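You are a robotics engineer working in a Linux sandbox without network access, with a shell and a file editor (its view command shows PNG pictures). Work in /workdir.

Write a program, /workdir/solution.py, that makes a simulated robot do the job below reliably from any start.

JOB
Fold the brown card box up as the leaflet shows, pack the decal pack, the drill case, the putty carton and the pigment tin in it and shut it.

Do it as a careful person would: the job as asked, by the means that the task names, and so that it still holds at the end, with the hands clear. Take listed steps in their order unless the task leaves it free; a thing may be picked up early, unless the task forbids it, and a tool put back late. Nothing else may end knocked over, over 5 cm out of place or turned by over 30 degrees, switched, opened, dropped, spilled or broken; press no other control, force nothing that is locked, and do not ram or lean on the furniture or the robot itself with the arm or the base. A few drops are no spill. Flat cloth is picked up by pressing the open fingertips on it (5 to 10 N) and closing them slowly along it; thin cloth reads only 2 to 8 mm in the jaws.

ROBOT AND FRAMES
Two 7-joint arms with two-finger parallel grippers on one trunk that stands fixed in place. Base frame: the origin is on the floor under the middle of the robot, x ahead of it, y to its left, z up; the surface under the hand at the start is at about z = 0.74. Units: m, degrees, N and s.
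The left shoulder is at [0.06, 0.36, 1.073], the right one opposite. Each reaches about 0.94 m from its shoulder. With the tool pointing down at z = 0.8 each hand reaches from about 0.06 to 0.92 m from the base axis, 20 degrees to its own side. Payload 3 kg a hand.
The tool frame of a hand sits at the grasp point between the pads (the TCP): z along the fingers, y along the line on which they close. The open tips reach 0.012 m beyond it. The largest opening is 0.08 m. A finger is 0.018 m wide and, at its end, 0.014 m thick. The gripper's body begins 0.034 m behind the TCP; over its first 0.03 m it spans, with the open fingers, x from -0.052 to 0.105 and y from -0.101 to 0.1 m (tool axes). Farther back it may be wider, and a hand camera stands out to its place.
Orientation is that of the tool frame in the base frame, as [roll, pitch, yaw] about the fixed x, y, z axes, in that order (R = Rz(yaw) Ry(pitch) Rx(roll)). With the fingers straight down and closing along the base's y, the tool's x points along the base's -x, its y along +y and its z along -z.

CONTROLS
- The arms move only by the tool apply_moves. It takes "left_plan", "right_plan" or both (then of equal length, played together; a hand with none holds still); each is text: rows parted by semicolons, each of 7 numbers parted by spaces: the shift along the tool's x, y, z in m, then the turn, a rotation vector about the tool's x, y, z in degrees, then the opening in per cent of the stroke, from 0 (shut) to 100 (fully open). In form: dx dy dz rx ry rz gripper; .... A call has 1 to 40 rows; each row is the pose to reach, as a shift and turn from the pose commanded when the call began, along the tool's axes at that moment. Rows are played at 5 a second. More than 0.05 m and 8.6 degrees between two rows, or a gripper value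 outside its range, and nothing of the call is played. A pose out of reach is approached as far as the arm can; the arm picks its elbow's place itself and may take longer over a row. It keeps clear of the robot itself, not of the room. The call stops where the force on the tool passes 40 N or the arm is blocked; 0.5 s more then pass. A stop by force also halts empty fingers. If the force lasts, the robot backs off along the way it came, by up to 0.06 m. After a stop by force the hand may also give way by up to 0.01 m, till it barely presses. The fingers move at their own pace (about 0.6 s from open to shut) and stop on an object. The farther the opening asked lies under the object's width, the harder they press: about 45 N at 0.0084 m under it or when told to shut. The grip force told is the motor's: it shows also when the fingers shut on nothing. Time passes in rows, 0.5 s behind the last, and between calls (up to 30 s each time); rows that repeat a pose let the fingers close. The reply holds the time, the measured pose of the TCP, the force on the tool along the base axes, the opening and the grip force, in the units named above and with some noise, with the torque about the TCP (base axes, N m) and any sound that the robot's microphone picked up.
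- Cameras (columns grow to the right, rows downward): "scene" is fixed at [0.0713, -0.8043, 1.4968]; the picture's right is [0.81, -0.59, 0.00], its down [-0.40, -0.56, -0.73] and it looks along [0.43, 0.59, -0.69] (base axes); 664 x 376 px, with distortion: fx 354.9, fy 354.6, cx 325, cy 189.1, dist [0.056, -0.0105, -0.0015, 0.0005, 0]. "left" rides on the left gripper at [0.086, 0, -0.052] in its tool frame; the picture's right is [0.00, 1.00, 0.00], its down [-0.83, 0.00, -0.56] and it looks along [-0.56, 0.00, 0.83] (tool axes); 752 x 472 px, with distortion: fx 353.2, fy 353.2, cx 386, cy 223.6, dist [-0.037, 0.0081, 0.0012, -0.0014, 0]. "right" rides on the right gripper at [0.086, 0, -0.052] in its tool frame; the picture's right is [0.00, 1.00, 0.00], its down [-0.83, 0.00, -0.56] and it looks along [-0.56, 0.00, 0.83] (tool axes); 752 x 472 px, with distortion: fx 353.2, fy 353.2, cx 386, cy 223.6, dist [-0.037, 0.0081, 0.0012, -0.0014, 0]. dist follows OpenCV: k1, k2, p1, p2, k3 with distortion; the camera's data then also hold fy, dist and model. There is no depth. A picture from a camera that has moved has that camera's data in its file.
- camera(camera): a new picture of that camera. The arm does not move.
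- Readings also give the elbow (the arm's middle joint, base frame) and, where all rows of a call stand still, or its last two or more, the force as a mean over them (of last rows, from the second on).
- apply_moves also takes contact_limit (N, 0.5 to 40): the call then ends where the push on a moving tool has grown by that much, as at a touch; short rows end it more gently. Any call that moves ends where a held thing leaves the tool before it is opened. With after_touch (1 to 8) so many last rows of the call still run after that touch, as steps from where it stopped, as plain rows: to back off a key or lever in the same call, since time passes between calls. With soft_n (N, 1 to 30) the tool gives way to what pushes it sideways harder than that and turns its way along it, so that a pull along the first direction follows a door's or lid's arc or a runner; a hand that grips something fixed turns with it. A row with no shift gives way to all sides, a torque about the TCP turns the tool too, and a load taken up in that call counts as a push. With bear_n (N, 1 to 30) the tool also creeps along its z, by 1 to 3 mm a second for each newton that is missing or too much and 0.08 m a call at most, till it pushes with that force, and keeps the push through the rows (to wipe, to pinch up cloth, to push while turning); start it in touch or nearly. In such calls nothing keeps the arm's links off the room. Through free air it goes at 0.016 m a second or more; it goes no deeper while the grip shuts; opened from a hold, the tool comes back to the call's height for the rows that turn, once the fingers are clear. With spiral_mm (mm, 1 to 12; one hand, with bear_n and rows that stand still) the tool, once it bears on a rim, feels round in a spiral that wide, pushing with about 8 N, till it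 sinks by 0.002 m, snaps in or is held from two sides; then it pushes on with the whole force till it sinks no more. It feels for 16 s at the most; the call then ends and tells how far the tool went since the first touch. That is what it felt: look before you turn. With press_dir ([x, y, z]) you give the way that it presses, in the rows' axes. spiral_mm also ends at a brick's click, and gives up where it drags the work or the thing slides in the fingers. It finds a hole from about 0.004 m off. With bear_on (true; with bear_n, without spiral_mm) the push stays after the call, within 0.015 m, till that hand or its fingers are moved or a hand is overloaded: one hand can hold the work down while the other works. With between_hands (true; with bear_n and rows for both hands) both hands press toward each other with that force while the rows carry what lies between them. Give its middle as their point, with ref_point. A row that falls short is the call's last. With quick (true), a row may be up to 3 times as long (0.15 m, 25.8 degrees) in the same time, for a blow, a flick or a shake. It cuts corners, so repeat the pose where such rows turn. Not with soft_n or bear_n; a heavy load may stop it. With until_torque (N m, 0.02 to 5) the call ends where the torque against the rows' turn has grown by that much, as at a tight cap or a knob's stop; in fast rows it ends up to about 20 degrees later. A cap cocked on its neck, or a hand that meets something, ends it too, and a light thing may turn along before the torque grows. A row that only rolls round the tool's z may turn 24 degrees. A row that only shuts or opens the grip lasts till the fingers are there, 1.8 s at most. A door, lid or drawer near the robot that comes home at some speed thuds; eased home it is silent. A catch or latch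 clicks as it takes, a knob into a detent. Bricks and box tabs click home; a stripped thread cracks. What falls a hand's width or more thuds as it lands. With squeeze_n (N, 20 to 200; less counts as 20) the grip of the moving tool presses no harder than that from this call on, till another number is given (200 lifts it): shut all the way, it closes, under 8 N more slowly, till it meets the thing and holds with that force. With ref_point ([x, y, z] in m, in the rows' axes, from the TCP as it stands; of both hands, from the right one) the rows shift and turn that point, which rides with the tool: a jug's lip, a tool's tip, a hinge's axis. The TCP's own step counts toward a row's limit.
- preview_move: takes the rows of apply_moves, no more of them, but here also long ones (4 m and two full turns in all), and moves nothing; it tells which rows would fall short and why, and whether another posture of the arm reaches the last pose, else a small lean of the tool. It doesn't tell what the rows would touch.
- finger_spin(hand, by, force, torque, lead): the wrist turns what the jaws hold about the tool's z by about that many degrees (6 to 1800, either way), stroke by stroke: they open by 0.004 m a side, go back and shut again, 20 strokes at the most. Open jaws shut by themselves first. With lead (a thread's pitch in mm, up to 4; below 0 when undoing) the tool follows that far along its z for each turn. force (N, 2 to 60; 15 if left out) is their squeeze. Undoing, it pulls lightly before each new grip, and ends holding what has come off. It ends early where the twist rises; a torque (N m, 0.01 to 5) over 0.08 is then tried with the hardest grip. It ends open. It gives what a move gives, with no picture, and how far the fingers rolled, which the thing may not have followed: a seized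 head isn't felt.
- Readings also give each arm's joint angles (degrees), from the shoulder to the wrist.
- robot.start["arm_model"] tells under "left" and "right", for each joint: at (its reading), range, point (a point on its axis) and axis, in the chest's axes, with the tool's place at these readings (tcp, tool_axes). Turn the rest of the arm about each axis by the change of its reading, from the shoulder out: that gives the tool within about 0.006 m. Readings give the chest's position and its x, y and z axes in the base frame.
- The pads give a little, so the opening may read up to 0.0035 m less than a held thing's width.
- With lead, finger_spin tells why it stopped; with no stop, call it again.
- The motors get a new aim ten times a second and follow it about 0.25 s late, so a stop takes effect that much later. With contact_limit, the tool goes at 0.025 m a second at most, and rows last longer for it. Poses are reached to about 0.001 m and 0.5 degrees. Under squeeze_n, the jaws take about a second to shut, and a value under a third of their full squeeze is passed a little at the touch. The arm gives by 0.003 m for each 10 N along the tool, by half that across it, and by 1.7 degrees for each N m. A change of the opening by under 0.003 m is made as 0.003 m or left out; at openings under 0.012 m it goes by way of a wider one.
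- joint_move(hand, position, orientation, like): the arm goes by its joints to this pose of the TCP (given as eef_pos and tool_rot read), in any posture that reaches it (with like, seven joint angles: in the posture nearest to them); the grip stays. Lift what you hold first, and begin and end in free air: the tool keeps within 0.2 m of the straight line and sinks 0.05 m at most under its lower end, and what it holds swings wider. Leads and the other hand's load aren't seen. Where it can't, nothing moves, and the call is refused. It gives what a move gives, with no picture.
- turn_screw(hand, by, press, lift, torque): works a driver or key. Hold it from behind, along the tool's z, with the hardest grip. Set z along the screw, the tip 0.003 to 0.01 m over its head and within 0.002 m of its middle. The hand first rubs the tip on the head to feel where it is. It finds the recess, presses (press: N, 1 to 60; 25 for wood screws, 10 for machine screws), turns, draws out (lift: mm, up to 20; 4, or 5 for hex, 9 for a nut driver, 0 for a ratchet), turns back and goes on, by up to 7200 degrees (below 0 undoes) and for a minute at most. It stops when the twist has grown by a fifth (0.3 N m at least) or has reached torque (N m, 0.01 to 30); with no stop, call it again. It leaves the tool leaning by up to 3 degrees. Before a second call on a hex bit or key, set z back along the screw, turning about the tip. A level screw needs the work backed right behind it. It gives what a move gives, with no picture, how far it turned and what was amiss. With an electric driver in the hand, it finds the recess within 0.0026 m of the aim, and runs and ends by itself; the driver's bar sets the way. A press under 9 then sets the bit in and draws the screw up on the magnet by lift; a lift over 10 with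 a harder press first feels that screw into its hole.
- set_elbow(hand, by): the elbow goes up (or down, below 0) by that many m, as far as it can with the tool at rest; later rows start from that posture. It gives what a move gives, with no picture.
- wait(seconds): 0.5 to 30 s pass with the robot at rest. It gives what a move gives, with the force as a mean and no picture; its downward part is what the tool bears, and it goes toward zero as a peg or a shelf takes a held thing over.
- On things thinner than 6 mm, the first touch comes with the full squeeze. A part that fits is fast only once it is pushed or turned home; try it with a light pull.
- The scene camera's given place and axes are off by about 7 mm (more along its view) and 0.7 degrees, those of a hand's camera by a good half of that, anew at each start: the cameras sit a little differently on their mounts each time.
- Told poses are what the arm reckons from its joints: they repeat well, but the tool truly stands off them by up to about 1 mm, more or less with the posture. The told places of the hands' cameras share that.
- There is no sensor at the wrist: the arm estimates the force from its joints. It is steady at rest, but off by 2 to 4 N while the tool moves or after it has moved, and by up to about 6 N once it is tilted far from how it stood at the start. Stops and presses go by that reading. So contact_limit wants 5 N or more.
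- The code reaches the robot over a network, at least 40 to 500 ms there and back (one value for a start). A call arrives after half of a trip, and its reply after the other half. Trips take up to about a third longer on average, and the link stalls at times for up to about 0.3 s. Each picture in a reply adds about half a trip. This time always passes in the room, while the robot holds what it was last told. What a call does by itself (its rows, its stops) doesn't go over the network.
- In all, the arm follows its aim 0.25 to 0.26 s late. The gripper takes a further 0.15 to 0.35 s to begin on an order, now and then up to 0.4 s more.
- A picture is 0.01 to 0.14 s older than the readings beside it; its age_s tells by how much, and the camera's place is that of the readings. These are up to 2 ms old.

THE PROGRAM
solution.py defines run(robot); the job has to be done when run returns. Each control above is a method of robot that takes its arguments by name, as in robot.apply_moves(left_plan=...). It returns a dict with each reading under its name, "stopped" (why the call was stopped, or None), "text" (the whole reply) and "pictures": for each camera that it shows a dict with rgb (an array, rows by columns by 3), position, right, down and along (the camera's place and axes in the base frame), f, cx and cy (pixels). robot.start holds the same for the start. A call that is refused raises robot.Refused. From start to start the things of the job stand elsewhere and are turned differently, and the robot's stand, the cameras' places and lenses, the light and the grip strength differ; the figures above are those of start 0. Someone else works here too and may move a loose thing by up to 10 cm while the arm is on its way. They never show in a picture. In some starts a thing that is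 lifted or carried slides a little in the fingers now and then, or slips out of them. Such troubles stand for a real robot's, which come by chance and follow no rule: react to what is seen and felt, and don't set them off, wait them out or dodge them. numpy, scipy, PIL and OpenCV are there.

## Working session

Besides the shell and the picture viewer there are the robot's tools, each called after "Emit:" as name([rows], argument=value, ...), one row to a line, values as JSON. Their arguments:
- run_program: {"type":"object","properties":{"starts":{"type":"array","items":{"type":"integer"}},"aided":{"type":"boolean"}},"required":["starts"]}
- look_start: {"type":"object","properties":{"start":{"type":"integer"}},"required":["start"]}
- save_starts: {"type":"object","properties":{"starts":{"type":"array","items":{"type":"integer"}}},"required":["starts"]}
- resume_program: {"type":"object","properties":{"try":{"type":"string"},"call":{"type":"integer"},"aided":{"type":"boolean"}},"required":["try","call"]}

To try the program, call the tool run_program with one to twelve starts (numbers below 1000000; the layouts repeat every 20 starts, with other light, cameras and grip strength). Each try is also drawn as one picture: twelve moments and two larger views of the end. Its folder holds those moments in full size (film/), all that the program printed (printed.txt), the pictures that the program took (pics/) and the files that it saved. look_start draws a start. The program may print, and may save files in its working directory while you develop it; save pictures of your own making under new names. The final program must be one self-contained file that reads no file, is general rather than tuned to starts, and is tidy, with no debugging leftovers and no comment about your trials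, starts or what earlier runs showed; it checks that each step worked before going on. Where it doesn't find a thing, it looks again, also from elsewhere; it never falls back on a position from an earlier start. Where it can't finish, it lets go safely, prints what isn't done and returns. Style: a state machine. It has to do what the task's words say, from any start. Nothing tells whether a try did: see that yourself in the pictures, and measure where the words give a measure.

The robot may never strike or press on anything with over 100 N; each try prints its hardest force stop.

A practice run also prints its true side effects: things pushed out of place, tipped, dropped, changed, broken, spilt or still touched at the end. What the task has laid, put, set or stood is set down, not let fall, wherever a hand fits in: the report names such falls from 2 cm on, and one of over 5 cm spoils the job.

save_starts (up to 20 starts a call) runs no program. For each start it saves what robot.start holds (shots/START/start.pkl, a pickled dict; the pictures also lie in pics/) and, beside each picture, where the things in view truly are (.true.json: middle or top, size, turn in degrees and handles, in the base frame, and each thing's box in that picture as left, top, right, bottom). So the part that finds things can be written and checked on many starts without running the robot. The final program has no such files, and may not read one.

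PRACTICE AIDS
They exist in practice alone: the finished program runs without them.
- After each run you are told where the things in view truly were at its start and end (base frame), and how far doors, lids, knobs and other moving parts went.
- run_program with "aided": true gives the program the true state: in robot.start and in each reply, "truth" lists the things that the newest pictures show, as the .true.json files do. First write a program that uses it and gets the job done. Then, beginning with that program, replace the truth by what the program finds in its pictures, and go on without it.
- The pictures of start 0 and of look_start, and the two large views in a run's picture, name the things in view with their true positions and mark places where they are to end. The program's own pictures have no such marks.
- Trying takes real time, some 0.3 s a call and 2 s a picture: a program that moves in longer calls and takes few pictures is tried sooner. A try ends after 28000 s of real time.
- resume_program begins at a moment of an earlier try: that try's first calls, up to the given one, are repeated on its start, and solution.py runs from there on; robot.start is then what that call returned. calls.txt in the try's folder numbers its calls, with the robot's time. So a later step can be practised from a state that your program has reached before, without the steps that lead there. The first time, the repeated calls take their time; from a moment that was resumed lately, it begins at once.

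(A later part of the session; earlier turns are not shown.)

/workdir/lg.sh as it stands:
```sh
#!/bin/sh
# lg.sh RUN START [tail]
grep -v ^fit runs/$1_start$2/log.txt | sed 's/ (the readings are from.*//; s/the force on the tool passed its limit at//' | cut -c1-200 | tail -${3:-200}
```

Emit:
run_program(starts=[102,105,108,117,118,119,123,126], aided=true)

```text
start 102: the program ran to its end; ended at 601 s after 238 calls; force stops 0; side effects: none; picture: runs/093_start102/film.png
truly, at the start (base frame, m): brown card box middle [0.481, -0.178, 0.741], turned 160.0 degrees; decal pack middle [0.484, 0.256, 0.756], turned 29.0 degrees; brown card box inside top [0.48, -0.179, 0.743], turned 160.0 degrees; drill case middle [0.553, 0.224, 0.756], turned 38.0 degrees; putty carton middle [0.456, 0.319, 0.757], turned 36.0 degrees; pigment tin middle [0.528, 0.143, 0.757], turned 33.0 degrees; box leaflet middle [0.815, -0.153, 0.873], turned -90.0 degrees; brown card box left front ear middle [0.625, -0.126, 0.741], turned to -0.0 degrees (shut 90.0, open 0.0); brown card box left side middle [0.592, -0.218, 0.741], turned to -0.0 degrees (shut 90.0, open 0.0); brown card box wall top middle [0.524, -0.057, 0.741], turned to -0.0 degrees (shut 90.0, open 0.0); brown card box front wall middle [0.514, -0.085, 0.741], turned to -0.0 degrees (shut 90.0, open 0.0); brown card box inner wall middle [0.534, -0.03, 0.741], turned to -0.0 degrees (shut 90.0, open 0.0); supplies board middle [0.506, 0.242, 0.744], turned 33.0 degrees; brown card box left back ear middle [0.559, -0.31, 0.741], turned to 0.0 degrees (shut 90.0, open 0.0); folded blue t-shirt middle [0.787, 0.44, 0.771], turned -89.0 degrees; brown card box back wall middle [0.448,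 -0.27, 0.741], turned to -0.0 degrees (shut 90.0, open 0.0)
truly, at the end (base frame, m): brown card box middle [0.505, -0.222, 0.741], turned -171.0 degrees; brown card box wall top middle [0.495, -0.155, 0.794], turned to 90.9 degrees (shut 90.0, open 0.0); brown card box lid middle [0.506, -0.229, 0.791], turned to 94.8 degrees (shut 90.0, open 0.0); brown card box inner wall middle [0.496, -0.159, 0.768], turned to 88.3 degrees (shut 90.0, open 0.0); brown card box front wall middle [0.494, -0.151, 0.768], turned to 89.5 degrees (shut 90.0, open 0.0); brown card box lid flap middle [0.496, -0.163, 0.766], turned to 84.8 degrees (shut 90.0, open 0.0); brown card box right front ear middle [0.433, -0.164, 0.768], turned to 89.6 degrees (shut 90.0, open 0.0); brown card box left lid wing middle [0.589, -0.215, 0.772], turned to 99.4 degrees (shut 90.0, open 0.0); brown card box right lid wing middle [0.423, -0.24, 0.772], turned to 99.3 degrees (shut 90.0, open 0.0); brown card box left side middle [0.596, -0.209, 0.768], turned to 89.7 degrees (shut 90.0, open 0.0); brown card box right side middle [0.415, -0.236, 0.768], turned to 89.7 degrees (shut 90.0, open 0.0); brown card box back wall middle [0.516, -0.294, 0.768], turned to 87.8 degrees (shut 90.0, open 0.0); brown card box right back ear middle [0.454, -0.299, 0.768], turned to 89.5 degrees (shut 90.0, open 0.0); box leaflet middle [0.815, -0.153, 0.873], turned -90.0 degrees
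truly, parts that move: brown card box left front ear turns from 90 (shut) to 0 (open) degrees: -0 at the start, -32.7 to 163.2 on the way, 89.6 at the end; brown card box left side turns from 90 (shut) to 0 (open) degrees: -0 at the start, -0 to 149.8 on the way, 89.7 at the end; brown card box wall top turns from 90 (shut) to 0 (open) degrees: -0 at the start, -0.7 to 91 on the way, 90.9 at the end; brown card box front wall turns from 90 (shut) to 0 (open) degrees: -0 at the start, -0.5 to 90.8 on the way, 89.5 at the end; brown card box inner wall turns from 90 (shut) to 0 (open) degrees: -0 at the start, -0 to 103.9 on the way, 88.3 at the end; brown card box left back ear turns from 90 (shut) to 0 (open) degrees: 0 at the start, -33 to 162.5 on the way, 89.5 at the end; brown card box back wall turns from 90 (shut) to 0 (open) degrees: -0 at the start, -0.1 to 90.6 on the way, 87.8 at the end; brown card box left lid wing turns from 90 (shut) to 0 (open) degrees: 0 at the start, 0 to 172 on the way, 99.4 at the end
The box is folded, packed and shut.

start 105: the program ran to its end; ended at 721 s after 301 calls; force stops 6, the hardest at 50 N; side effects: none; picture: runs/093_start105/film.png
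truly, at the start (base frame, m): brown card box middle [0.502, -0.159, 0.741], turned 161.0 degrees; decal pack middle [0.487, 0.15, 0.756], turned -72.0 degrees; brown card box inside top [0.502, -0.161, 0.743], turned 161.0 degrees; drill case middle [0.442, 0.089, 0.756], turned -63.0 degrees; putty carton middle [0.554, 0.165, 0.757], turned -65.0 degrees; pigment tin middle [0.367, 0.129, 0.757], turned -68.0 degrees; brown card box front wall middle [0.534, -0.066, 0.741], turned to -0.0 degrees (shut 90.0, open 0.0); brown card box back wall middle [0.47, -0.252, 0.741], turned to -0.0 degrees (shut 90.0, open 0.0); brown card box right side middle [0.391, -0.121, 0.741], turned to -0.0 degrees (shut 90.0, open 0.0); brown card box wall top middle [0.544, -0.038, 0.741], turned to -0.0 degrees (shut 90.0, open 0.0); brown card box left side middle [0.614, -0.198, 0.741], turned to -0.0 degrees (shut 90.0, open 0.0); brown card box right front ear middle [0.423, -0.028, 0.741], turned to -0.0 degrees (shut 90.0, open 0.0); brown card box inner wall middle [0.554, -0.01, 0.741], turned to -0.0 degrees (shut 90.0, open 0.0); brown card box right back ear middle [0.359, -0.213, 0.741], turned to 0.0 degrees (shut 90.0, open 0.0); brown card box left front ear middle [0.646, -0.105, 0.741], turned to -0.0 degrees (shut 90.0, open 0.0); brown card box left back ear middle [0.582, -0.29, 0.741], turned to 0.0 degrees (shut 90.0, open 0.0)
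truly, at the end (base frame, m): brown card box middle [0.498, -0.186, 0.741], turned -167.0 degrees; decal pack middle [0.532, -0.167, 0.751], turned 12.0 degrees; brown card box inside top [0.498, -0.188, 0.743], turned -167.0 degrees; drill case middle [0.451, -0.183, 0.751], turned 12.0 degrees; putty carton middle [0.53, -0.219, 0.752], turned 16.0 degrees; pigment tin middle [0.463, -0.228, 0.752], turned -103.0 degrees; brown card box lid flap middle [0.511, -0.247, 0.926], turned to 45.1 degrees (shut 90.0, open 0.0); brown card box wall top middle [0.483, -0.119, 0.795], turned to 88.9 degrees (shut 90.0, open 0.0); brown card box inner wall middle [0.484, -0.123, 0.769], turned to 90.4 degrees (shut 90.0, open 0.0); brown card box front wall middle [0.482, -0.116, 0.768], turned to 89.5 degrees (shut 90.0, open 0.0); brown card box lid middle [0.518, -0.277, 0.848], turned to 49.3 degrees (shut 90.0, open 0.0); brown card box right lid wing middle [0.432, -0.276, 0.848], turned to 99.4 degrees (shut 90.0, open 0.0); brown card box left lid wing middle [0.595, -0.239, 0.848], turned to 99.4 degrees (shut 90.0, open 0.0); brown card box right front ear middle [0.423, -0.133, 0.767], turned to 89.6 degrees (shut 90.0, open 0.0); brown card box right side middle [0.409, -0.206, 0.768], turned to 91.4 degrees (shut 90.0, open 0.0); brown card box left side middle [0.586, -0.167, 0.768], turned to 91.4 degrees (shut 90.0, open 0.0)
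truly, parts that move: brown card box front wall turns from 90 (shut) to 0 (open) degrees: -0 at the start, -0.4 to 90.7 on the way, 89.5 at the end; brown card box back wall turns from 90 (shut) to 0 (open) degrees: -0 at the start, -0.3 to 90.6 on the way, 51.1 at the end; brown card box right side turns from 90 (shut) to 0 (open) degrees: -0 at the start, -0 to 151 on the way, 91.4 at the end; brown card box wall top turns from 90 (shut) to 0 (open) degrees: -0 at the start, -0.7 to 92.2 on the way, 88.9 at the end; brown card box left side turns from 90 (shut) to 0 (open) degrees: -0 at the start, -0 to 148.6 on the way, 91.4 at the end; brown card box right front ear turns from 90 (shut) to 0 (open) degrees: -0 at the start, -37.1 to 164.3 on the way, 89.6 at the end; brown card box inner wall turns from 90 (shut) to 0 (open) degrees: -0 at the start, -0 to 102.3 on the way, 90.4 at the end; brown card box right back ear turns from 90 (shut) to 0 (open) degrees: 0 at the start, -37.4 to 163 on the way, 99.1 at the end
pick: a move ended early (stopped in row 5 (left hand): the held thing left the tool)
shut: a move ended early (stopped in row 14 (right hand): the force on the tool passed its limit at 45 N (the readings are from after the stop))
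shut: a move ended early (stopped in row 14 (right hand): the force on the tool passed its limit at 46 N (the readings are from after the stop))
shut: a move ended early (stopped in row 14 (right hand): the force on the tool passed its limit at 49 N (the readings are from after the stop))
shut: a move ended early (stopped in row 14 (right hand): the force on the tool passed its limit at 49 N (the readings are from after the stop))
shut: a move ended early (stopped in row 14 (right hand): the force on the tool passed its limit at 50 N (the readings are from after the stop))
shut: a move ended early (stopped in row 14 (right hand): the force on the tool passed its limit at 45 N (the readings are from after the stop))
Not done: lid, lid press

start 108: the program ran to its end; ended at 597 s after 266 calls; force stops 0; side effects: none; picture: runs/093_start108/film.png
truly, at the start (base frame, m): brown card box middle [0.523, -0.211, 0.741], turned -160.0 degrees; decal pack middle [0.538, 0.168, 0.756], turned -95.0 degrees; brown card box inside top [0.524, -0.213, 0.743], turned -160.0 degrees; drill case middle [0.473, 0.129, 0.756], turned -86.0 degrees; putty carton middle [0.606, 0.156, 0.757], turned -88.0 degrees; pigment tin middle [0.419, 0.195, 0.757], turned -91.0 degrees; brown card box front wall middle [0.489, -0.119, 0.741], turned to -0.0 degrees (shut 90.0, open 0.0); brown card box wall top middle [0.479, -0.091, 0.741], turned to -0.0 degrees (shut 90.0, open 0.0); brown card box right side middle [0.412, -0.252, 0.741], turned to -0.0 degrees (shut 90.0, open 0.0); supplies board middle [0.514, 0.158, 0.744], turned -91.0 degrees; brown card box back wall middle [0.557, -0.304, 0.741], turned to -0.0 degrees (shut 90.0, open 0.0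); brown card box right front ear middle [0.378, -0.161, 0.741], turned to -0.0 degrees (shut 90.0, open 0.0); brown card box inner wall middle [0.468, -0.064, 0.741], turned to -0.0 degrees (shut 90.0, open 0.0); brown card box left side middle [0.634, -0.171, 0.741], turned to -0.0 degrees (shut 90.0, open 0.0); brown card box left front ear middle [0.6, -0.079, 0.741], turned to -0.0 degrees (shut 90.0, open 0.0); brown card box right back ear middle [0.446, -0.344, 0.741], turned to 0.0 degrees (shut 90.0, open 0.0)
truly, at the end (base frame, m): brown card box middle [0.545, -0.183, 0.741], turned -178.0 degrees; brown card box wall top middle [0.542, -0.114, 0.795], turned to 90.3 degrees (shut 90.0, open 0.0); brown card box lid middle [0.545, -0.19, 0.791], turned to 94.6 degrees (shut 90.0, open 0.0); brown card box inner wall middle [0.542, -0.118, 0.768], turned to 89.1 degrees (shut 90.0, open 0.0); brown card box front wall middle [0.542, -0.111, 0.768], turned to 89.5 degrees (shut 90.0, open 0.0); brown card box lid flap middle [0.542, -0.123, 0.766], turned to 85.1 degrees (shut 90.0, open 0.0); brown card box right front ear middle [0.48, -0.117, 0.768], turned to 89.6 degrees (shut 90.0, open 0.0); brown card box right lid wing middle [0.461, -0.191, 0.772], turned to 98.9 degrees (shut 90.0, open 0.0); brown card box left lid wing middle [0.629, -0.184, 0.772], turned to 98.7 degrees (shut 90.0, open 0.0); brown card box right side middle [0.453, -0.187, 0.768], turned to 89.7 degrees (shut 90.0, open 0.0); brown card box left side middle [0.637, -0.179, 0.768], turned to 89.7 degrees (shut 90.0, open 0.0); brown card box back wall middle [0.548, -0.255, 0.768], turned to 88.0 degrees (shut 90.0, open 0.0); brown card box right back ear middle [0.486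, -0.254, 0.768], turned to 89.5 degrees (shut 90.0, open 0.0); box leaflet middle [0.831, -0.121, 0.873], turned -77.0 degrees; supplies board middle [0.514, 0.158, 0.744], turned -91.0 degrees
truly, parts that move: brown card box front wall turns from 90 (shut) to 0 (open) degrees: -0 at the start, -0.5 to 90.8 on the way, 89.5 at the end; brown card box wall top turns from 90 (shut) to 0 (open) degrees: -0 at the start, -0.7 to 90.3 on the way, 90.3 at the end; brown card box right side turns from 90 (shut) to 0 (open) degrees: -0 at the start, -0 to 152.1 on the way, 89.7 at the end; brown card box back wall turns from 90 (shut) to 0 (open) degrees: -0 at the start, -2.4 to 90.6 on the way, 88 at the end; brown card box right front ear turns from 90 (shut) to 0 (open) degrees: -0 at the start, -41.2 to 164.7 on the way, 89.6 at the end; brown card box inner wall turns from 90 (shut) to 0 (open) degrees: -0 at the start, -0 to 109.1 on the way, 89.1 at the end; brown card box left side turns from 90 (shut) to 0 (open) degrees: -0 at the start, -0 to 148.6 on the way, 89.7 at the end; brown card box left front ear turns from 90 (shut) to 0 (open) degrees: -0 at the start, -28 to 164.3 on the way, 89.6 at the end
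pick: nothing of the right width is in the fingers
The box is folded, packed and shut.

start 117: the program ran to its end; ended at 763 s after 278 calls; force stops 0; side effects: none; picture: runs/093_start117/film.png
truly, at the start (base frame, m): brown card box middle [0.479, -0.196, 0.741], turned -170.0 degrees; decal pack middle [0.489, 0.17, 0.756], turned -101.0 degrees; brown card box inside top [0.479, -0.198, 0.743], turned -170.0 degrees; drill case middle [0.42, 0.138, 0.756], turned -92.0 degrees; putty carton middle [0.555, 0.152, 0.757], turned -94.0 degrees; brown card box left back ear middle [0.612, -0.272, 0.741], turned to 0.0 degrees (shut 90.0, open 0.0); brown card box back wall middle [0.495, -0.293, 0.741], turned to -0.0 degrees (shut 90.0, open 0.0); brown card box left side middle [0.596, -0.176, 0.741], turned to -0.0 degrees (shut 90.0, open 0.0); brown card box left lid wing middle [0.617, -0.37, 0.741], turned to 0.0 degrees (shut 90.0, open 0.0); brown card box lid middle [0.511, -0.385, 0.741], turned to 0.0 degrees (shut 90.0, open 0.0); box leaflet middle [0.778, -0.129, 0.873], turned -101.0 degrees; brown card box left front ear middle [0.579, -0.08, 0.741], turned to -0.0 degrees (shut 90.0, open 0.0); brown card box right back ear middle [0.379, -0.312, 0.741], turned to 0.0 degrees (shut 90.0, open 0.0); brown card box front wall middle [0.463, -0.099, 0.741], turned to -0.0 degrees (shut 90.0, open 0.0); folded blue t-shirt middle [0.737, 0.391, 0.771], turned -89.0 degrees; brown card box right side middle [0.363, -0.216, 0.741], turned to -0.0 degrees (shut 90.0, open 0.0)
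truly, at the end (base frame, m): brown card box middle [0.483, -0.209, 0.741], turned -168.0 degrees; brown card box wall top middle [0.469, -0.142, 0.794], turned to 91.0 degrees (shut 90.0, open 0.0); brown card box lid middle [0.485, -0.216, 0.791], turned to 94.9 degrees (shut 90.0, open 0.0); brown card box inner wall middle [0.47, -0.145, 0.768], turned to 88.3 degrees (shut 90.0, open 0.0); brown card box front wall middle [0.468, -0.138, 0.768], turned to 89.5 degrees (shut 90.0, open 0.0); brown card box lid flap middle [0.47, -0.15, 0.766], turned to 84.8 degrees (shut 90.0, open 0.0); brown card box right front ear middle [0.408, -0.155, 0.768], turned to 89.6 degrees (shut 90.0, open 0.0); brown card box right lid wing middle [0.402, -0.231, 0.772], turned to 99.9 degrees (shut 90.0, open 0.0); brown card box left lid wing middle [0.566, -0.196, 0.772], turned to 99.6 degrees (shut 90.0, open 0.0); brown card box right side middle [0.394, -0.228, 0.768], turned to 89.9 degrees (shut 90.0, open 0.0); brown card box left side middle [0.573, -0.189, 0.768], turned to 89.7 degrees (shut 90.0, open 0.0); brown card box back wall middle [0.498, -0.28, 0.768], turned to 87.8 degrees (shut 90.0, open 0.0); brown card box right back ear middle [0.437, -0.289, 0.768], turned to 89.5 degrees (shut 90.0, open 0.0); box leaflet middle [0.778, -0.129, 0.873], turned -101.0 degrees; supplies board middle [0.464, 0.163, 0.744], turned -97.0 degrees
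truly, parts that move: brown card box left back ear turns from 90 (shut) to 0 (open) degrees: 0 at the start, -32.3 to 162.7 on the way, 89.5 at the end; brown card box back wall turns from 90 (shut) to 0 (open) degrees: -0 at the start, -2.6 to 90.6 on the way, 87.8 at the end; brown card box left side turns from 90 (shut) to 0 (open) degrees: -0 at the start, -0 to 149.6 on the way, 89.7 at the end; brown card box left lid wing turns from 90 (shut) to 0 (open) degrees: 0 at the start, 0 to 172 on the way, 99.6 at the end; brown card box lid turns from 90 (shut) to 0 (open) degrees: 0 at the start, -1.2 to 94.9 on the way, 94.9 at the end; brown card box left front ear turns from 90 (shut) to 0 (open) degrees: -0 at the start, -31.9 to 163.5 on the way, 89.6 at the end; brown card box right back ear turns from 90 (shut) to 0 (open) degrees: 0 at the start, -46.6 to 163.4 on the way, 89.5 at the end; brown card box front wall turns from 90 (shut) to 0 (open) degrees: -0 at the start, -0.3 to 90.8 on the way, 89.5 at the end
The box is folded, packed and shut.

start 118: the program ran to its end; ended at 623 s after 253 calls; force stops 0; side effects: none; picture: runs/093_start118/film.png
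truly, at the start (base frame, m): brown card box middle [0.689, -0.217, 0.741], turned 145.0 degrees; decal pack middle [0.635, 0.142, 0.756], turned 171.0 degrees; brown card box inside top [0.688, -0.218, 0.743], turned 145.0 degrees; drill case middle [0.6, 0.209, 0.756], turned -180.0 degrees; putty carton middle [0.619, 0.075, 0.757], turned 178.0 degrees; pigment tin middle [0.67, 0.259, 0.757], turned 175.0 degrees; supplies board middle [0.627, 0.167, 0.744], turned 175.0 degrees; brown card box back wall middle [0.633, -0.297, 0.741], turned to -0.0 degrees (shut 90.0, open 0.0); brown card box right back ear middle [0.537, -0.229, 0.741], turned to 0.0 degrees (shut 90.0, open 0.0); brown card box right side middle [0.593, -0.149, 0.741], turned to 0.0 degrees (shut 90.0, open 0.0); brown card box right lid wing middle [0.49, -0.314, 0.741], turned to 0.0 degrees (shut 90.0, open 0.0); brown card box lid middle [0.579, -0.373, 0.741], turned to -0.0 degrees (shut 90.0, open 0.0); brown card box left back ear middle [0.73, -0.365, 0.741], turned to 0.0 degrees (shut 90.0, open 0.0); brown card box front wall middle [0.746, -0.137, 0.741], turned to -0.0 degrees (shut 90.0, open 0.0); brown card box right front ear middle [0.649, -0.069, 0.741], turned to -0.0 degrees (shut 90.0, open 0.0); brown card box left side middle [0.786, -0.285, 0.741], turned to -0.0 degrees (shut 90.0, open 0.0)
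truly, at the end (base frame, m): brown card box middle [0.557, -0.174, 0.741], turned 177.0 degrees; brown card box wall top middle [0.56, -0.106, 0.795], turned to 90.5 degrees (shut 90.0, open 0.0); brown card box lid middle [0.556, -0.181, 0.791], turned to 94.6 degrees (shut 90.0, open 0.0); brown card box inner wall middle [0.56, -0.109, 0.768], turned to 88.8 degrees (shut 90.0, open 0.0); brown card box front wall middle [0.56, -0.102, 0.768], turned to 89.5 degrees (shut 90.0, open 0.0); brown card box lid flap middle [0.56, -0.114, 0.766], turned to 85.1 degrees (shut 90.0, open 0.0); brown card box right front ear middle [0.498, -0.103, 0.768], turned to 89.6 degrees (shut 90.0, open 0.0); brown card box right lid wing middle [0.473, -0.175, 0.772], turned to 99.5 degrees (shut 90.0, open 0.0); brown card box left lid wing middle [0.64, -0.183, 0.772], turned to 99.2 degrees (shut 90.0, open 0.0); brown card box right side middle [0.465, -0.17, 0.768], turned to 89.7 degrees (shut 90.0, open 0.0); brown card box left side middle [0.648, -0.179, 0.768], turned to 89.7 degrees (shut 90.0, open 0.0); brown card box back wall middle [0.553, -0.247, 0.768], turned to 88.0 degrees (shut 90.0, open 0.0); brown card box right back ear middle [0.491, -0.24, 0.768], turned to 89.5 degrees (shut 90.0, open 0.0); supplies board middle [0.627, 0.167, 0.744], turned 175.0 degrees
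truly, parts that move: brown card box back wall turns from 90 (shut) to 0 (open) degrees: -0 at the start, -0.2 to 90.6 on the way, 88 at the end; brown card box right back ear turns from 90 (shut) to 0 (open) degrees: 0 at the start, -32 to 163 on the way, 89.5 at the end; brown card box right side turns from 90 (shut) to 0 (open) degrees: 0 at the start, 0 to 149.5 on the way, 89.7 at the end; brown card box right lid wing turns from 90 (shut) to 0 (open) degrees: 0 at the start, 0 to 172 on the way, 99.5 at the end; brown card box lid turns from 90 (shut) to 0 (open) degrees: -0 at the start, -1.3 to 94.6 on the way, 94.6 at the end; brown card box left back ear turns from 90 (shut) to 0 (open) degrees: 0 at the start, -28.5 to 163 on the way, 89.5 at the end; brown card box front wall turns from 90 (shut) to 0 (open) degrees: -0 at the start, -0.1 to 90.7 on the way, 89.5 at the end; brown card box right front ear turns from 90 (shut) to 0 (open) degrees: -0 at the start, -31.6 to 165 on the way, 89.6 at the end
The box is folded, packed and shut.

start 119: the program ran to its end; ended at 646 s after 254 calls; force stops 1, the hardest at 40 N; side effects: none; picture: runs/093_start119/film.png
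truly, at the start (base frame, m): brown card box middle [0.419, -0.207, 0.741], turned 166.0 degrees; decal pack middle [0.433, 0.175, 0.756], turned -7.0 degrees; brown card box inside top [0.419, -0.209, 0.743], turned 166.0 degrees; drill case middle [0.469, 0.109, 0.756], turned 2.0 degrees; putty carton middle [0.446, 0.242, 0.757], turned 0.0 degrees; pigment tin middle [0.401, 0.057, 0.757], turned -3.0 degrees; brown card box left side middle [0.533, -0.236, 0.741], turned to -0.0 degrees (shut 90.0, open 0.0); brown card box left front ear middle [0.558, -0.142, 0.741], turned to -0.0 degrees (shut 90.0, open 0.0); brown card box left back ear middle [0.509, -0.331, 0.741], turned to 0.0 degrees (shut 90.0, open 0.0); brown card box front wall middle [0.443, -0.112, 0.741], turned to -0.0 degrees (shut 90.0, open 0.0); brown card box wall top middle [0.451, -0.083, 0.741], turned to -0.0 degrees (shut 90.0, open 0.0); box leaflet middle [0.834, -0.146, 0.873], turned -83.0 degrees; brown card box inner wall middle [0.458, -0.054, 0.741], turned to -0.0 degrees (shut 90.0, open 0.0); brown card box back wall middle [0.395, -0.302, 0.741], turned to -0.0 degrees (shut 90.0, open 0.0); brown card box left lid wing middle [0.474, -0.422, 0.741], turned to 0.0 degrees (shut 90.0, open 0.0); supplies board middle [0.441, 0.15, 0.744], turned -3.0 degrees
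truly, at the end (base frame, m): brown card box middle [0.493, -0.237, 0.741], turned -172.0 degrees; brown card box wall top middle [0.484, -0.169, 0.795], turned to 90.4 degrees (shut 90.0, open 0.0); brown card box lid middle [0.494, -0.243, 0.791], turned to 94.1 degrees (shut 90.0, open 0.0); brown card box inner wall middle [0.484, -0.173, 0.768], turned to 88.9 degrees (shut 90.0, open 0.0); brown card box front wall middle [0.483, -0.166, 0.768], turned to 89.5 degrees (shut 90.0, open 0.0); brown card box lid flap middle [0.485, -0.177, 0.766], turned to 85.7 degrees (shut 90.0, open 0.0); brown card box right front ear middle [0.422, -0.177, 0.768], turned to 89.6 degrees (shut 90.0, open 0.0); brown card box right lid wing middle [0.41, -0.252, 0.772], turned to 99.4 degrees (shut 90.0, open 0.0); brown card box left lid wing middle [0.576, -0.23, 0.772], turned to 99.4 degrees (shut 90.0, open 0.0); brown card box right side middle [0.402, -0.249, 0.768], turned to 89.6 degrees (shut 90.0, open 0.0); brown card box left side middle [0.584, -0.225, 0.768], turned to 89.6 degrees (shut 90.0, open 0.0); brown card box back wall middle [0.502, -0.309, 0.768], turned to 88.5 degrees (shut 90.0, open 0.0); brown card box right back ear middle [0.44, -0.313, 0.768], turned to 89.5 degrees (shut 90.0, open 0.0); box leaflet middle [0.834, -0.146, 0.873], turned -83.0 degrees; supplies board middle [0.441, 0.15, 0.744], turned -3.0 degrees
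truly, parts that move: brown card box left side turns from 90 (shut) to 0 (open) degrees: -0 at the start, -0 to 149.3 on the way, 89.6 at the end; brown card box left front ear turns from 90 (shut) to 0 (open) degrees: -0 at the start, -30.7 to 164.1 on the way, 89.6 at the end; brown card box left back ear turns from 90 (shut) to 0 (open) degrees: 0 at the start, -31.1 to 162.7 on the way, 89.5 at the end; brown card box front wall turns from 90 (shut) to 0 (open) degrees: -0 at the start, -0.1 to 90.8 on the way, 89.5 at the end; brown card box wall top turns from 90 (shut) to 0 (open) degrees: -0 at the start, -0.7 to 97.7 on the way, 90.4 at the end; brown card box inner wall turns from 90 (shut) to 0 (open) degrees: -0 at the start, -0 to 109.5 on the way, 88.9 at the end; brown card box back wall turns from 90 (shut) to 0 (open) degrees: -0 at the start, -0.2 to 90.6 on the way, 88.5 at the end; brown card box left lid wing turns from 90 (shut) to 0 (open) degrees: 0 at the start, 0 to 172 on the way, 99.4 at the end
fold: a move ended early (stopped in row 3 (right hand): the force on the tool passed its limit at 40 N (the readings are from after the stop))
The box is folded, packed and shut.

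start 123: the program ran to its end; ended at 821 s after 312 calls; force stops 8, the hardest at 51 N; side effects: none; picture: runs/093_start123/film.png
truly, at the start (base frame, m): brown card box middle [0.437, -0.297, 0.741], turned -8.0 degrees; decal pack middle [0.392, 0.14, 0.756], turned 168.0 degrees; brown card box inside top [0.437, -0.295, 0.743], turned -8.0 degrees; drill case middle [0.362, 0.209, 0.756], turned 177.0 degrees; putty carton middle [0.373, 0.074, 0.757], turned 175.0 degrees; pigment tin middle [0.434, 0.254, 0.757], turned 172.0 degrees; folded blue t-shirt middle [0.687, 0.341, 0.771], turned -89.0 degrees; box leaflet middle [0.8, -0.192, 0.873], turned -82.0 degrees; folded blue t-shirt middle [0.697, 0.345, 0.75], turned -91.0 degrees; brown card box right back ear middle [0.568, -0.218, 0.741], turned to 0.0 degrees (shut 90.0, open 0.0); brown card box right lid wing middle [0.571, -0.121, 0.741], turned to 0.0 degrees (shut 90.0, open 0.0); brown card box right side middle [0.553, -0.314, 0.741], turned to -0.0 degrees (shut 90.0, open 0.0); brown card box back wall middle [0.451, -0.2, 0.741], turned to -0.0 degrees (shut 90.0, open 0.0); brown card box lid middle [0.465, -0.108, 0.741], turned to 0.0 degrees (shut 90.0, open 0.0); brown card box right front ear middle [0.539, -0.411, 0.741], turned to -0.0 degrees (shut 90.0, open 0.0); brown card box lid flap middle [0.478, -0.02, 0.741], turned to 0.0 degrees (shut 90.0, open 0.0)
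truly, at the end (base frame, m): brown card box middle [0.506, -0.12, 0.741], turned -173.0 degrees; decal pack middle [0.544, -0.107, 0.751], turned -173.0 degrees; brown card box inside top [0.506, -0.122, 0.743], turned -173.0 degrees; drill case middle [0.461, -0.112, 0.751], turned -174.0 degrees; putty carton middle [0.538, -0.146, 0.752], turned -173.0 degrees; pigment tin middle [0.466, -0.149, 0.752], turned 137.0 degrees; brown card box lid flap middle [0.516, -0.197, 0.923], turned to 66.8 degrees (shut 90.0, open 0.0); brown card box wall top middle [0.498, -0.052, 0.794], turned to 90.7 degrees (shut 90.0, open 0.0); brown card box inner wall middle [0.498, -0.056, 0.768], turned to 88.5 degrees (shut 90.0, open 0.0); brown card box front wall middle [0.498, -0.049, 0.768], turned to 89.5 degrees (shut 90.0, open 0.0); brown card box lid middle [0.519, -0.221, 0.849], turned to 43.1 degrees (shut 90.0, open 0.0); brown card box right lid wing middle [0.433, -0.212, 0.851], turned to 99.8 degrees (shut 90.0, open 0.0); brown card box left lid wing middle [0.599, -0.191, 0.851], turned to 100.0 degrees (shut 90.0, open 0.0); brown card box right side middle [0.416, -0.131, 0.768], turned to 91.4 degrees (shut 90.0, open 0.0); brown card box left side middle [0.596, -0.109, 0.768], turned to 91.4 degrees (shut 90.0, open 0.0); brown card box right back ear middle [0.453, -0.193, 0.767], turned to 94.3 degrees (shut 90.0, open 0.0)
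truly, parts that move: brown card box right back ear turns from 90 (shut) to 0 (open) degrees: 0 at the start, -35.5 to 166.5 on the way, 94.3 at the end; brown card box right lid wing turns from 90 (shut) to 0 (open) degrees: 0 at the start, 0 to 172 on the way, 99.8 at the end; brown card box right side turns from 90 (shut) to 0 (open) degrees: -0 at the start, -0 to 150.5 on the way, 91.4 at the end; brown card box back wall turns from 90 (shut) to 0 (open) degrees: -0 at the start, -0.2 to 90.6 on the way, 50.2 at the end; brown card box lid turns from 90 (shut) to 0 (open) degrees: 0 at the start, -1.3 to 75.6 on the way, 43.1 at the end; brown card box right front ear turns from 90 (shut) to 0 (open) degrees: -0 at the start, -35.1 to 164.4 on the way, 89.6 at the end; brown card box lid flap turns from 90 (shut) to 0 (open) degrees: 0 at the start, 0 to 121.5 on the way, 66.8 at the end; brown card box left lid wing turns from 90 (shut) to 0 (open) degrees: 0 at the start, 0 to 172 on the way, 100 at the end
fold: a move ended early (stopped in row 3 (right hand): the force on the tool passed its limit at 40 N (the readings are from after the stop))
shut: a move ended early (stopped in row 5 (right hand): the force on the tool passed its limit at 50 N (the readings are from after the stop))
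shut: a move ended early (stopped in row 5 (right hand): the force on the tool passed its limit at 45 N (the readings are from after the stop))
shut: a move ended early (stopped in row 3 (right hand): the force on the tool passed its limit at 45 N (the readings are from after the stop))
shut: a move ended early (stopped in row 14 (left hand): the force on the tool passed its limit at 40 N (the readings are from after the stop))
shut: a move ended early (stopped in row 3 (right hand): the force on the tool passed its limit at 48 N (the readings are from after the stop))
shut: a move ended early (stopped in row 3 (right hand): the force on the tool passed its limit at 51 N (the readings are from after the stop))
shut: a move ended early (stopped in row 14 (right hand): the force on the tool passed its limit at 41 N (the readings are from after the stop))
Not done: lid, lid press

start 126: the program ran to its end; ended at 614 s after 276 calls; force stops 2, the hardest at 40 N; side effects: none; picture: runs/093_start126/film.png
truly, at the start (base frame, m): brown card box middle [0.51, -0.171, 0.741], turned -178.0 degrees; decal pack middle [0.425, 0.103, 0.756], turned 85.0 degrees; brown card box inside top [0.51, -0.173, 0.743], turned -178.0 degrees; drill case middle [0.49, 0.142, 0.756], turned 94.0 degrees; putty carton middle [0.357, 0.115, 0.757], turned 92.0 degrees; pigment tin middle [0.543, 0.076, 0.757], turned 89.0 degrees; brown card box left back ear middle [0.631, -0.264, 0.741], turned to 0.0 degrees (shut 90.0, open 0.0); brown card box back wall middle [0.514, -0.269, 0.741], turned to -0.0 degrees (shut 90.0, open 0.0); brown card box left lid wing middle [0.624, -0.361, 0.741], turned to 0.0 degrees (shut 90.0, open 0.0); brown card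 box left side middle [0.628, -0.166, 0.741], turned to -0.0 degrees (shut 90.0, open 0.0); brown card box lid middle [0.517, -0.362, 0.741], turned to 0.0 degrees (shut 90.0, open 0.0); box leaflet middle [0.82, -0.217, 0.873], turned -81.0 degrees; folded blue t-shirt middle [0.737, 0.39, 0.771], turned -89.0 degrees; brown card box lid flap middle [0.521, -0.451, 0.741], turned to 0.0 degrees (shut 90.0, open 0.0); brown card box right back ear middle [0.396, -0.273, 0.741], turned to 0.0 degrees (shut 90.0, open 0.0); brown card box left front ear middle [0.624, -0.069, 0.741], turned to -0.0 degrees (shut 90.0, open 0.0)
truly, at the end (base frame, m): brown card box middle [0.503, -0.214, 0.741], turned -172.0 degrees; brown card box wall top middle [0.494, -0.146, 0.795], turned to 89.4 degrees (shut 90.0, open 0.0); brown card box lid middle [0.504, -0.22, 0.791], turned to 94.0 degrees (shut 90.0, open 0.0); brown card box inner wall middle [0.494, -0.15, 0.768], turned to 90.2 degrees (shut 90.0, open 0.0); brown card box front wall middle [0.493, -0.143, 0.768], turned to 89.5 degrees (shut 90.0, open 0.0); brown card box lid flap middle [0.495, -0.154, 0.766], turned to 85.5 degrees (shut 90.0, open 0.0); brown card box right front ear middle [0.432, -0.155, 0.768], turned to 89.6 degrees (shut 90.0, open 0.0); brown card box right lid wing middle [0.421, -0.23, 0.772], turned to 98.7 degrees (shut 90.0, open 0.0); brown card box left lid wing middle [0.587, -0.206, 0.772], turned to 98.8 degrees (shut 90.0, open 0.0); brown card box right side middle [0.412, -0.227, 0.768], turned to 89.6 degrees (shut 90.0, open 0.0); brown card box left side middle [0.594, -0.201, 0.768], turned to 89.6 degrees (shut 90.0, open 0.0); brown card box back wall middle [0.513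, -0.286, 0.768], turned to 88.6 degrees (shut 90.0, open 0.0); brown card box right back ear middle [0.451, -0.291, 0.768], turned to 89.5 degrees (shut 90.0, open 0.0); supplies board middle [0.449, 0.113, 0.744], turned 89.0 degrees; box leaflet middle [0.82, -0.217, 0.873], turned -81.0 degrees
truly, parts that move: brown card box left back ear turns from 90 (shut) to 0 (open) degrees: 0 at the start, -29.8 to 163.2 on the way, 89.5 at the end; brown card box back wall turns from 90 (shut) to 0 (open) degrees: -0 at the start, -0.7 to 90.6 on the way, 88.6 at the end; brown card box left lid wing turns from 90 (shut) to 0 (open) degrees: 0 at the start, 0 to 172 on the way, 98.8 at the end; brown card box left side turns from 90 (shut) to 0 (open) degrees: -0 at the start, -0 to 149 on the way, 89.6 at the end; brown card box lid turns from 90 (shut) to 0 (open) degrees: 0 at the start, -1.5 to 94 on the way, 94 at the end; brown card box lid flap turns from 90 (shut) to 0 (open) degrees: 0 at the start, 0 to 102.7 on the way, 85.5 at the end; brown card box right back ear turns from 90 (shut) to 0 (open) degrees: 0 at the start, -36.4 to 163.2 on the way, 89.5 at the end; brown card box left front ear turns from 90 (shut) to 0 (open) degrees: -0 at the start, -29.5 to 161.6 on the way, 89.6 at the end
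fold: a move ended early (stopped in row 3 (right hand): the force on the tool passed its limit at 40 N (the readings are from after the stop))
fold: a move ended early (stopped in row 4 (right hand): the force on the tool passed its limit at 40 N (the readings are from after the stop))
The box is folded, packed and shut.
```

```bash
cd /workdir && ./lg.sh 093 105 400 | awk '/== fold \[\(.back wall/{f=1} f' | head -75
```

```text
== fold [('back wall', 0)] [ 496 -212  191]
#176 445s held l[0 -70 36] g9 F[0 -4 1] r[0 75 64] g30 F[-2 4 -1] B=91 L=6 | box [-0.1 -2. -0.5] 1
#179 455s seated l[0 -68 56] g0 F[-1 1 25] r[-1 316 114] g30 F[-2 -1 -2] T=90 I=89
#183 460s find_box seen l[-1 -58 190] g80 F[0 0 0] r[-5 354 125] g80 F[-3 -2 -3] L=0 | box [-0.5 -0.6 0.3] 
== pick [('decal pack', 0)] [ 494 -210  191]
  sight  dec[ 1 -1]0 z8/8 dri[ 1 -2]1 z8/8 pig[1 1]0 z8/8 put[ 0 -0]-0 z8/8
#188 471s taken l[-63 -354 16] g39 F[0 2 2] B=40
#191 476s put seen l[-39 -11 90] g39 F[1 1 0] | box [1.5 -0.7 0.3] 
#193 480s set l[-40 -12 11] g39 F[1 1 1] | box [-0.5 -0.6 0.3] 
#196 486s put seen l[0 -60 190] g80 F[1 0 -1]
  sight  dec[ 0 -3]1 z3/3
== pick [('drill case', 0)] [ 495 -210  191]
  sight  dri[ 1 -0]1 z8/8 pig[ 0 -1]0 z8/8 put[ 1 -0]0 z8/8
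#201 494s taken l[-5 -303 17] g35 F[1 -1 1]
#204 499s put seen l[43 -12 90] g35 F[0 -1 -1]
#206 504s set l[42 -13 13] g35 F[2 0 3]
#209 510s put seen l[-1 -60 190] g80 F[1 -1 -2]
  sight  dec[0 3]0 z3/3 dri[0 7]-0 z3/3
== pick [('pigment tin', 0)] [ 494 -210  190]
  sight  pig[ 0 -1]0 z8/8 put[ 2 -1]3 z8/8
#214 518s taken l[61 -357 18] g37 F[1 1 2]
#217 523s put seen l[41 38 90] g37 F[0 1 0] | box [0.2 1.6 0.8] 
#219 528s set l[39 36 13] g37 F[0 0 1] | box [-0.5 0.1 0.6] 
#222 532s put seen l[-1 -60 190] g80 F[1 0 -1]
  sight  dec[0 2]1 z3/3 dri[0 7]-1 z3/3 pig[ 2 -1]0 z3/3
== pick [('putty carton', 0)] [ 494 -210  191]
  sight  put[-0 -0]0 z8/8
#227 540s taken l[-126 -369 18] g25 F[2 1 1]
   >> 228 ['stopped in row 5 (left hand): the held thing left the tool; the commanded pose is now the measured one']
!! a move ended early (stopped in row 5 (left hand): the held thing left the tool)
#228 542s trouble l[-126 -368 90] g0 F[0 0 0]
== back_off [('putty carton', 0)] [ 494 -210  191]
#233 548s find_box seen l[0 -60 190] g80 F[0 -1 -1] r[1 352 125] g80 F[-4 0 -3]
== pick [('putty carton', 0)] [ 494 -211  191]
  sight  put[ 1 -1]1 z8/8
#238 557s taken l[-126 -382 18] g25 F[1 0 0]
#241 563s put seen l[-13 43 89] g25 F[1 0 0]
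#243 568s set l[-15 42 16] g25 F[2 -3 5]
#246 574s put seen l[-1 -60 191] g80 F[0 1 1]
  sight  dec[1 2]1 z3/3 dri[1 7]-0 z3/3 pig[ 3 -0]0 z3/3 put[-1 -0]-0 z3/3
== shut [('lid', 0)] [ 494 -210  190]
#247 579s steady l[0 -71 56] g50 F[3 -3 17] r[0 249 71] g80 F[-2 0 -3]
#248 583s 132 r[0 61 78] g80 F[-3 2 -3] B=91 L=38
#250 587s 150 l[0 -130 149] g50 F[0 2 -1] r[0 47 62] g80 F[-1 0 -1] L=55 | box [-0.7 -2.8 0.6] 
#251 590s bent l[0 -56 93] g50 F[0 -5 2] r[0 48 61] g80 F[-4 4 -4] B=84 L=65 fl=100 | box [-1.2 0.3 0.2] 
#252 592s lowered l[0 -62 64] g50 F[0 -3 1] r[-1 43 56] g80 F[-2 2 -2] eb+=91 eb-=91 L=74 fl=103
#255 598s shut l[0 -120 109] g50 F[1 1 -1] r[-1 36 48] g80 F[1 3 7] B=90 L=86 fl=28 | box [-2.1 -3.6 0.4] 
#259 603s find_box seen l[1 -56 190] g80 F[0 0 -1] r[0 358 126] g80 F[-4 -1 -5] L=49 fl=45 | box [-0.4 -0.2 0.2] 
  misread L 53/49 fl 88/45
!! not made ('lid', 0) 2 {'B': 45, 'L': 53, 'fl': 88}
== shut [('lid', 0)] [ 494 -206  190]
#260 611s steady l[0 -71 56] g50 F[0 -2 16] r[0 249 69] g80 F[-4 -1 -4] eb-=89
   >> 261 ['stopped in row 14 (right hand):  45 N
!! a move ended early (stopped in row 14 (right hand):  45 N
#261 614s trouble l[-1 -71 57] g50 F[1 -3 5] r[-3 74 94] g80 F[-4 2 -1] eb-=103 B=64 L=60 w+=104 w-=104
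== back_off [('lid', 0)] [ 494 -206  190]
#266 622s find_box seen l[-1 -59 190] g80 F[0 1 0] r[4 355 125] g80 F[-4 1 -4] L=49 w+=100 w-=99
  misread L 69/49 fl 91/45
!! not made ('lid', 0) 2 {'B': 49, 'L': 69, 'fl': 91}
== shut [('lid', 0)] [ 494 -204  191]
#267 630s steady l[0 -70 56] g50 F[2 -2 15] r[0 248 69] g80 F[-3 -1 -3] eb+=94 eb-=93
   >> 268 ['stopped in row 14 (right hand):  46 N
!! a move ended early (stopped in row 14 (right hand):  46 N
#268 634s trouble l[-2 -73 57] g50 F[1 -2 5] r[-3 76 95] g79 F[-1 3 -1] eb-=97 B=62 L=60 | box [-1.8 -3.2 0.2] 
== back_off [('lid', 0)] [ 494 -204  191]
#273 641s find_box seen l[1 -55 190] g80 F[0 1 -1] r[4 357 126] g80 F[-3 -1 -3] L=49 | box [-0.2 -0.1 -0.2] 
  misread L 69/49 fl 91/45
!! not made ('lid', 0) 2 {'B': 48, 'L': 69, 'fl': 91}
== shut [('lid', 0)] [ 495 -200  191]
#274 650s steady l[0 -71 56] g50 F[3 -2 15] r[0 248 69] g80 F[-4 0 -3] eb-=93
   >> 275 ['stopped in row 14 (right hand):  49 N
!! a move ended early (stopped in row 14 (right hand):  49 N
#275 654s trouble l[-1 -73 57] g50 F[2 0 2] r[-4 76 95] g80 F[-2 0 2] eb-=96 L=60 | box [-1.9 -2.8 0.1] 
== back_off [('lid', 0)] [ 495 -200  191]
#280 662s find_box seen l[0 -57 191] g80 F[0 1 2] r[2 356 126] g80 F[-3 1 -3] L=49 | box [-0.6 -0.4 -0.2] 
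```

```bash
cd /workdir && ./lg.sh 093 123 400 | awk '/== fold \[\(.back wall/{f=1} f' | head -90
```

```text
== fold [('back wall', 0)] [ 501 -183  182]
#187 520s held r[0 74 65] g30 F[2 4 -1] B=91 L=6
#190 529s seated l[0 -68 56] g0 F[-3 3 24] r[1 316 114] g30 F[0 1 -2] T=91 I=88
#194 534s find_box seen l[-2 -58 190] g80 F[0 1 -1] r[1 355 125] g80 F[0 1 -2] L=0
== pick [('decal pack', 0)] [ 500 -181  183]
  sight  dec[ 2 -1]1 z8/8 dri[ 1 -1]0 z8/8 pig[-1  1]0 z8/8 put[39 -1]1 z8/8
#199 546s taken l[89 -325 15] g38 F[0 1 3] B=41
#202 551s put seen l[-37 -11 90] g38 F[-1 1 0] | box [2.8 -0.1 0.5] 
#204 556s set l[-41 -11 11] g38 F[-1 1 0] | box [-0.1 -0.6 -0. ] 
#207 562s put seen l[-1 -60 190] g80 F[0 2 0]
  sight  dec[-0 -2]0 z3/3
== pick [('drill case', 0)] [ 500 -181  183]
  sight  dri[ 1 -1]0 z8/8 pig[-1  2]0 z8/8 put[3 1]-0 z8/8
#212 572s taken l[117 -397 18] g35 F[0 1 2]
#215 578s put seen l[45 -13 90] g35 F[0 1 1] | box [2.3 -0.3 -0. ] 
#217 583s set l[42 -12 13] g35 F[-1 1 1] | box [-0.4 -0.6 0.2] 
untwist left [ 17  35  38  94 -28  66 -21] [ 58  29 -11  95   0  61 -39]
#221 592s put seen l[-1 -60 190] g80 F[0 0 0]
  sight  dec[0 2]1 z3/3 dri[-1 -2]-0 z3/3
== pick [('pigment tin', 0)] [ 500 -181  183]
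  sight  pig[-0  2]0 z8/8 put[1 0]-1 z8/8
#226 601s taken l[40 -437 18] g37 F[0 2 0]
#229 607s put seen l[40 34 91] g37 F[0 0 1] | box [-0.2 -1.8 -0.6] 
#231 612s set l[39 36 14] g37 F[0 1 1] | box [-0.7 -0.6 -0.1] 
#234 617s put seen l[0 -59 191] g80 F[0 2 0]
  sight  dec[0 2]-0 z3/3 dri[-1 -5]-2 z3/3 pig[ 3 -1]0 z3/3
== pick [('putty carton', 0)] [ 500 -181  183]
  sight  dec[-3  1]0 z3/3 dri[-1  0]-1 z3/3 pig[16  9]0 z3/3 put[ 2 -1]0 z8/8
#239 627s taken l[124 -262 19] g25 F[0 1 2]
#242 632s put seen l[-15 45 90] g25 F[0 0 1] | box [1.4 0.4 0.1] 
#244 637s set l[-18 44 14] g25 F[-1 2 1] | box [-0.8 -0.4 0.2] 
#247 643s put seen l[1 -60 190] g79 F[0 2 1]
  sight  dec[1 2]0 z3/3 dri[-1 -3]2 z3/3 pig[ 3 -1]0 z3/3 put[0 2]0 z3/3
== shut [('lid', 0)] [ 499 -181  183]
#248 648s steady l[-1 -72 56] g49 F[5 -1 18] r[0 248 70] g80 F[1 1 -1]
#249 652s 132 r[0 61 78] g80 F[1 2 0] B=91 L=38
#251 656s 150 l[-1 -130 150] g49 F[2 0 0] r[0 45 61] g80 F[1 2 1] L=55 | box [-0.5 -5.3 -0.2] 
#252 659s bent l[-1 -56 93] g49 F[1 -3 1] r[0 47 60] g80 F[1 5 -2] eb+=91 eb-=91 B=84 L=66 fl=99 | box [-1. -0.3 -0. ] 
#253 661s lowered l[-1 -63 65] g49 F[1 0 2] r[-1 43 55] g80 F[0 5 1] eb+=89 eb-=89 L=76 fl=101
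   >> 255 ['stopped in row 5 (right hand):  50 N
!! a move ended early (stopped in row 5 (right hand):  50 N
#255 665s trouble l[-1 -123 110] g49 F[1 -1 1] r[-2 37 61] g80 F[0 -1 0] B=89 L=72 fl=56 | box [0.1 -8.4 0.3] 
== back_off [('lid', 0)] [ 499 -181  183]
#260 673s find_box seen l[-1 -53 190] g79 F[0 1 0] r[2 360 125] g80 F[2 0 -2] L=41 | box [-0.7 -0.8 0.1] 
  misread L 46/41 fl 86/56
!! not made ('lid', 0) 2 {'B': 46, 'L': 46, 'fl': 86}
== shut [('lid', 0)] [ 498 -173  183]
#261 681s steady l[0 -71 56] g49 F[4 -2 21] r[0 249 69] g80 F[0 1 -2]
#262 685s 132 r[-2 63 82] g80 F[5 5 17] eb+=112 eb-=105 B=75 L=57 w-=106
#264 689s 150 l[0 -130 150] g49 F[1 2 0] r[-3 49 70] g80 F[2 7 27] S+=92 eb+=115 B=80 w+=105 | box [-1.9 -10.8 0.1] 
#265 692s bent l[0 -56 92] g49 F[0 -2 1] r[-2 46 61] g80 F[-1 1 5] eb+=111 eb-=94 B=85 L=60 fl=119
#266 694s lowered l[0 -62 64] g49 F[0 -2 0] r[-1 43 52] g80 F[0 3 1] eb+=91 eb-=91 L=75 fl=122
   >> 268 ['stopped in row 5 (right hand):  45 N
!! a move ended early (stopped in row 5 (right hand):  45 N
#268 698s trouble l[0 -121 109] g49 F[-1 1 1] r[-3 40 59] g80 F[-1 0 1] B=90 L=72 w+=100 w-=100 fl=67 | box [-3.2 -14.8 0.1] 
== back_off [('lid', 0)] [ 498 -173  183]
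#273 707s find_box seen l[3 -45 191] g79 F[0 1 0] r[2 367 125] g80 F[0 0 -2] L=43 | box [-0.4 -1.1 0.1] 
  misread L 47/43 fl 86/67
!! not made ('lid', 0) 2 {'B': 47, 'L': 47, 'fl': 86}
== shut [('lid', 0)] [ 500 -159  183]
#274 716s steady l[-1 -72 57] g50 F[3 -1 20] r[0 249 70] g80 F[1 1 -1]
#275 720s 132 l[-2 -73 56] g50 F[1 -6 19] r[-3 70 90] g80 F[5 20 28] eb-=94 B=67 L=58 | box [-2.2 -3. 0.7] 
   >> 277 ['stopped in row 3 (right hand):  45 N
!! a move ended early (stopped in row 3 (right hand):  45 N
#277 724s trouble l[0 -130 150] g49 F[0 1 0] r[-4 63 88] g80 F[2 1 -1] eb+=105 eb-=105 B=70 L=56 | box [-1.9 -8.1 1.2] 
== back_off [('lid', 0)] [ 500 -159  183]
untwist left [ 17  31  34  99 -24  63 -24] [ 56  26 -10 100   0  60 -39]
#282 731s find_box seen l[1 -53 191] g79 F[1 2 0] r[9 359 125] g80 F[1 0 -1] L=43 | box [-0.3 -1.4 0.1] 
!! not made ('lid', 0) 2 {'B': 49, 'L': 46, 'fl': 66}
== shut [('lid', 0)] [ 501 -152  184]
#283 742s steady l[0 -70 57] g49 F[4 0 18] r[0 248 70] g80 F[1 1 -1] eb+=94 eb-=94
   >> 284 ['stopped in row 14 (left hand):  40 N
!! a move ended early (stopped in row 14 (left hand):  40 N
#284 745s trouble l[-1 -72 59] g50 F[2 -1 5] r[-4 65 90] g80 F[-1 0 -1] L=56 | box [-2.8 -4.2 0.1] 
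== back_off [('lid', 0)] [ 501 -152  184]
#289 754s find_box seen l[2 -57 190] g79 F[-1 2 0] r[2 356 126] g80 F[1 0 -1] L=43 | box [-0.2 -0.8 0. ] 
  misread fl 87/67
!! not made ('lid', 0) 2 {'B': 49, 'L': 46, 'fl': 87}
== shut [('lid', 0)] [ 504 -148  184]
#290 763s steady l[0 -71 57] g50 F[4 0 18] r[1 248 70] g80 F[1 1 -1]
#291 767s 132 l[-1 -73 56] g50 F[2 -5 17] r[-2 71 89] g80 F[5 21 28] eb+=98 B=67 L=58 | box [-2.3 -2.6 0.6] 
   >> 293 ['stopped in row 3 (right hand):  48 N
!! a move ended early (stopped in row 3 (right hand):  48 N
#293 772s trouble l[-1 -131 150] g49 F[0 1 -1] r[-3 56 81] g80 F[2 0 0] eb-=97 B=72 L=56 | box [-1.8 -16.7 1.1] 
== back_off [('lid', 0)] [ 504 -148  184]
#297 777s find_box seen l[2 -45 190] g79 F[-2 1 0] r[6 368 125] g80 F[0 1 -2] L=43 | box [-0.5 -1.3 0.3] 
  misread fl 86/67
!! not made ('lid', 0) 2 {'B': 49, 'L': 46, 'fl': 86}
== shut [('lid', 0)] [ 504 -133  185]
#298 786s steady l[0 -71 57] g50 F[2 0 19] r[0 248 70] g80 F[1 0 -2] eb+=94 eb-=94
```

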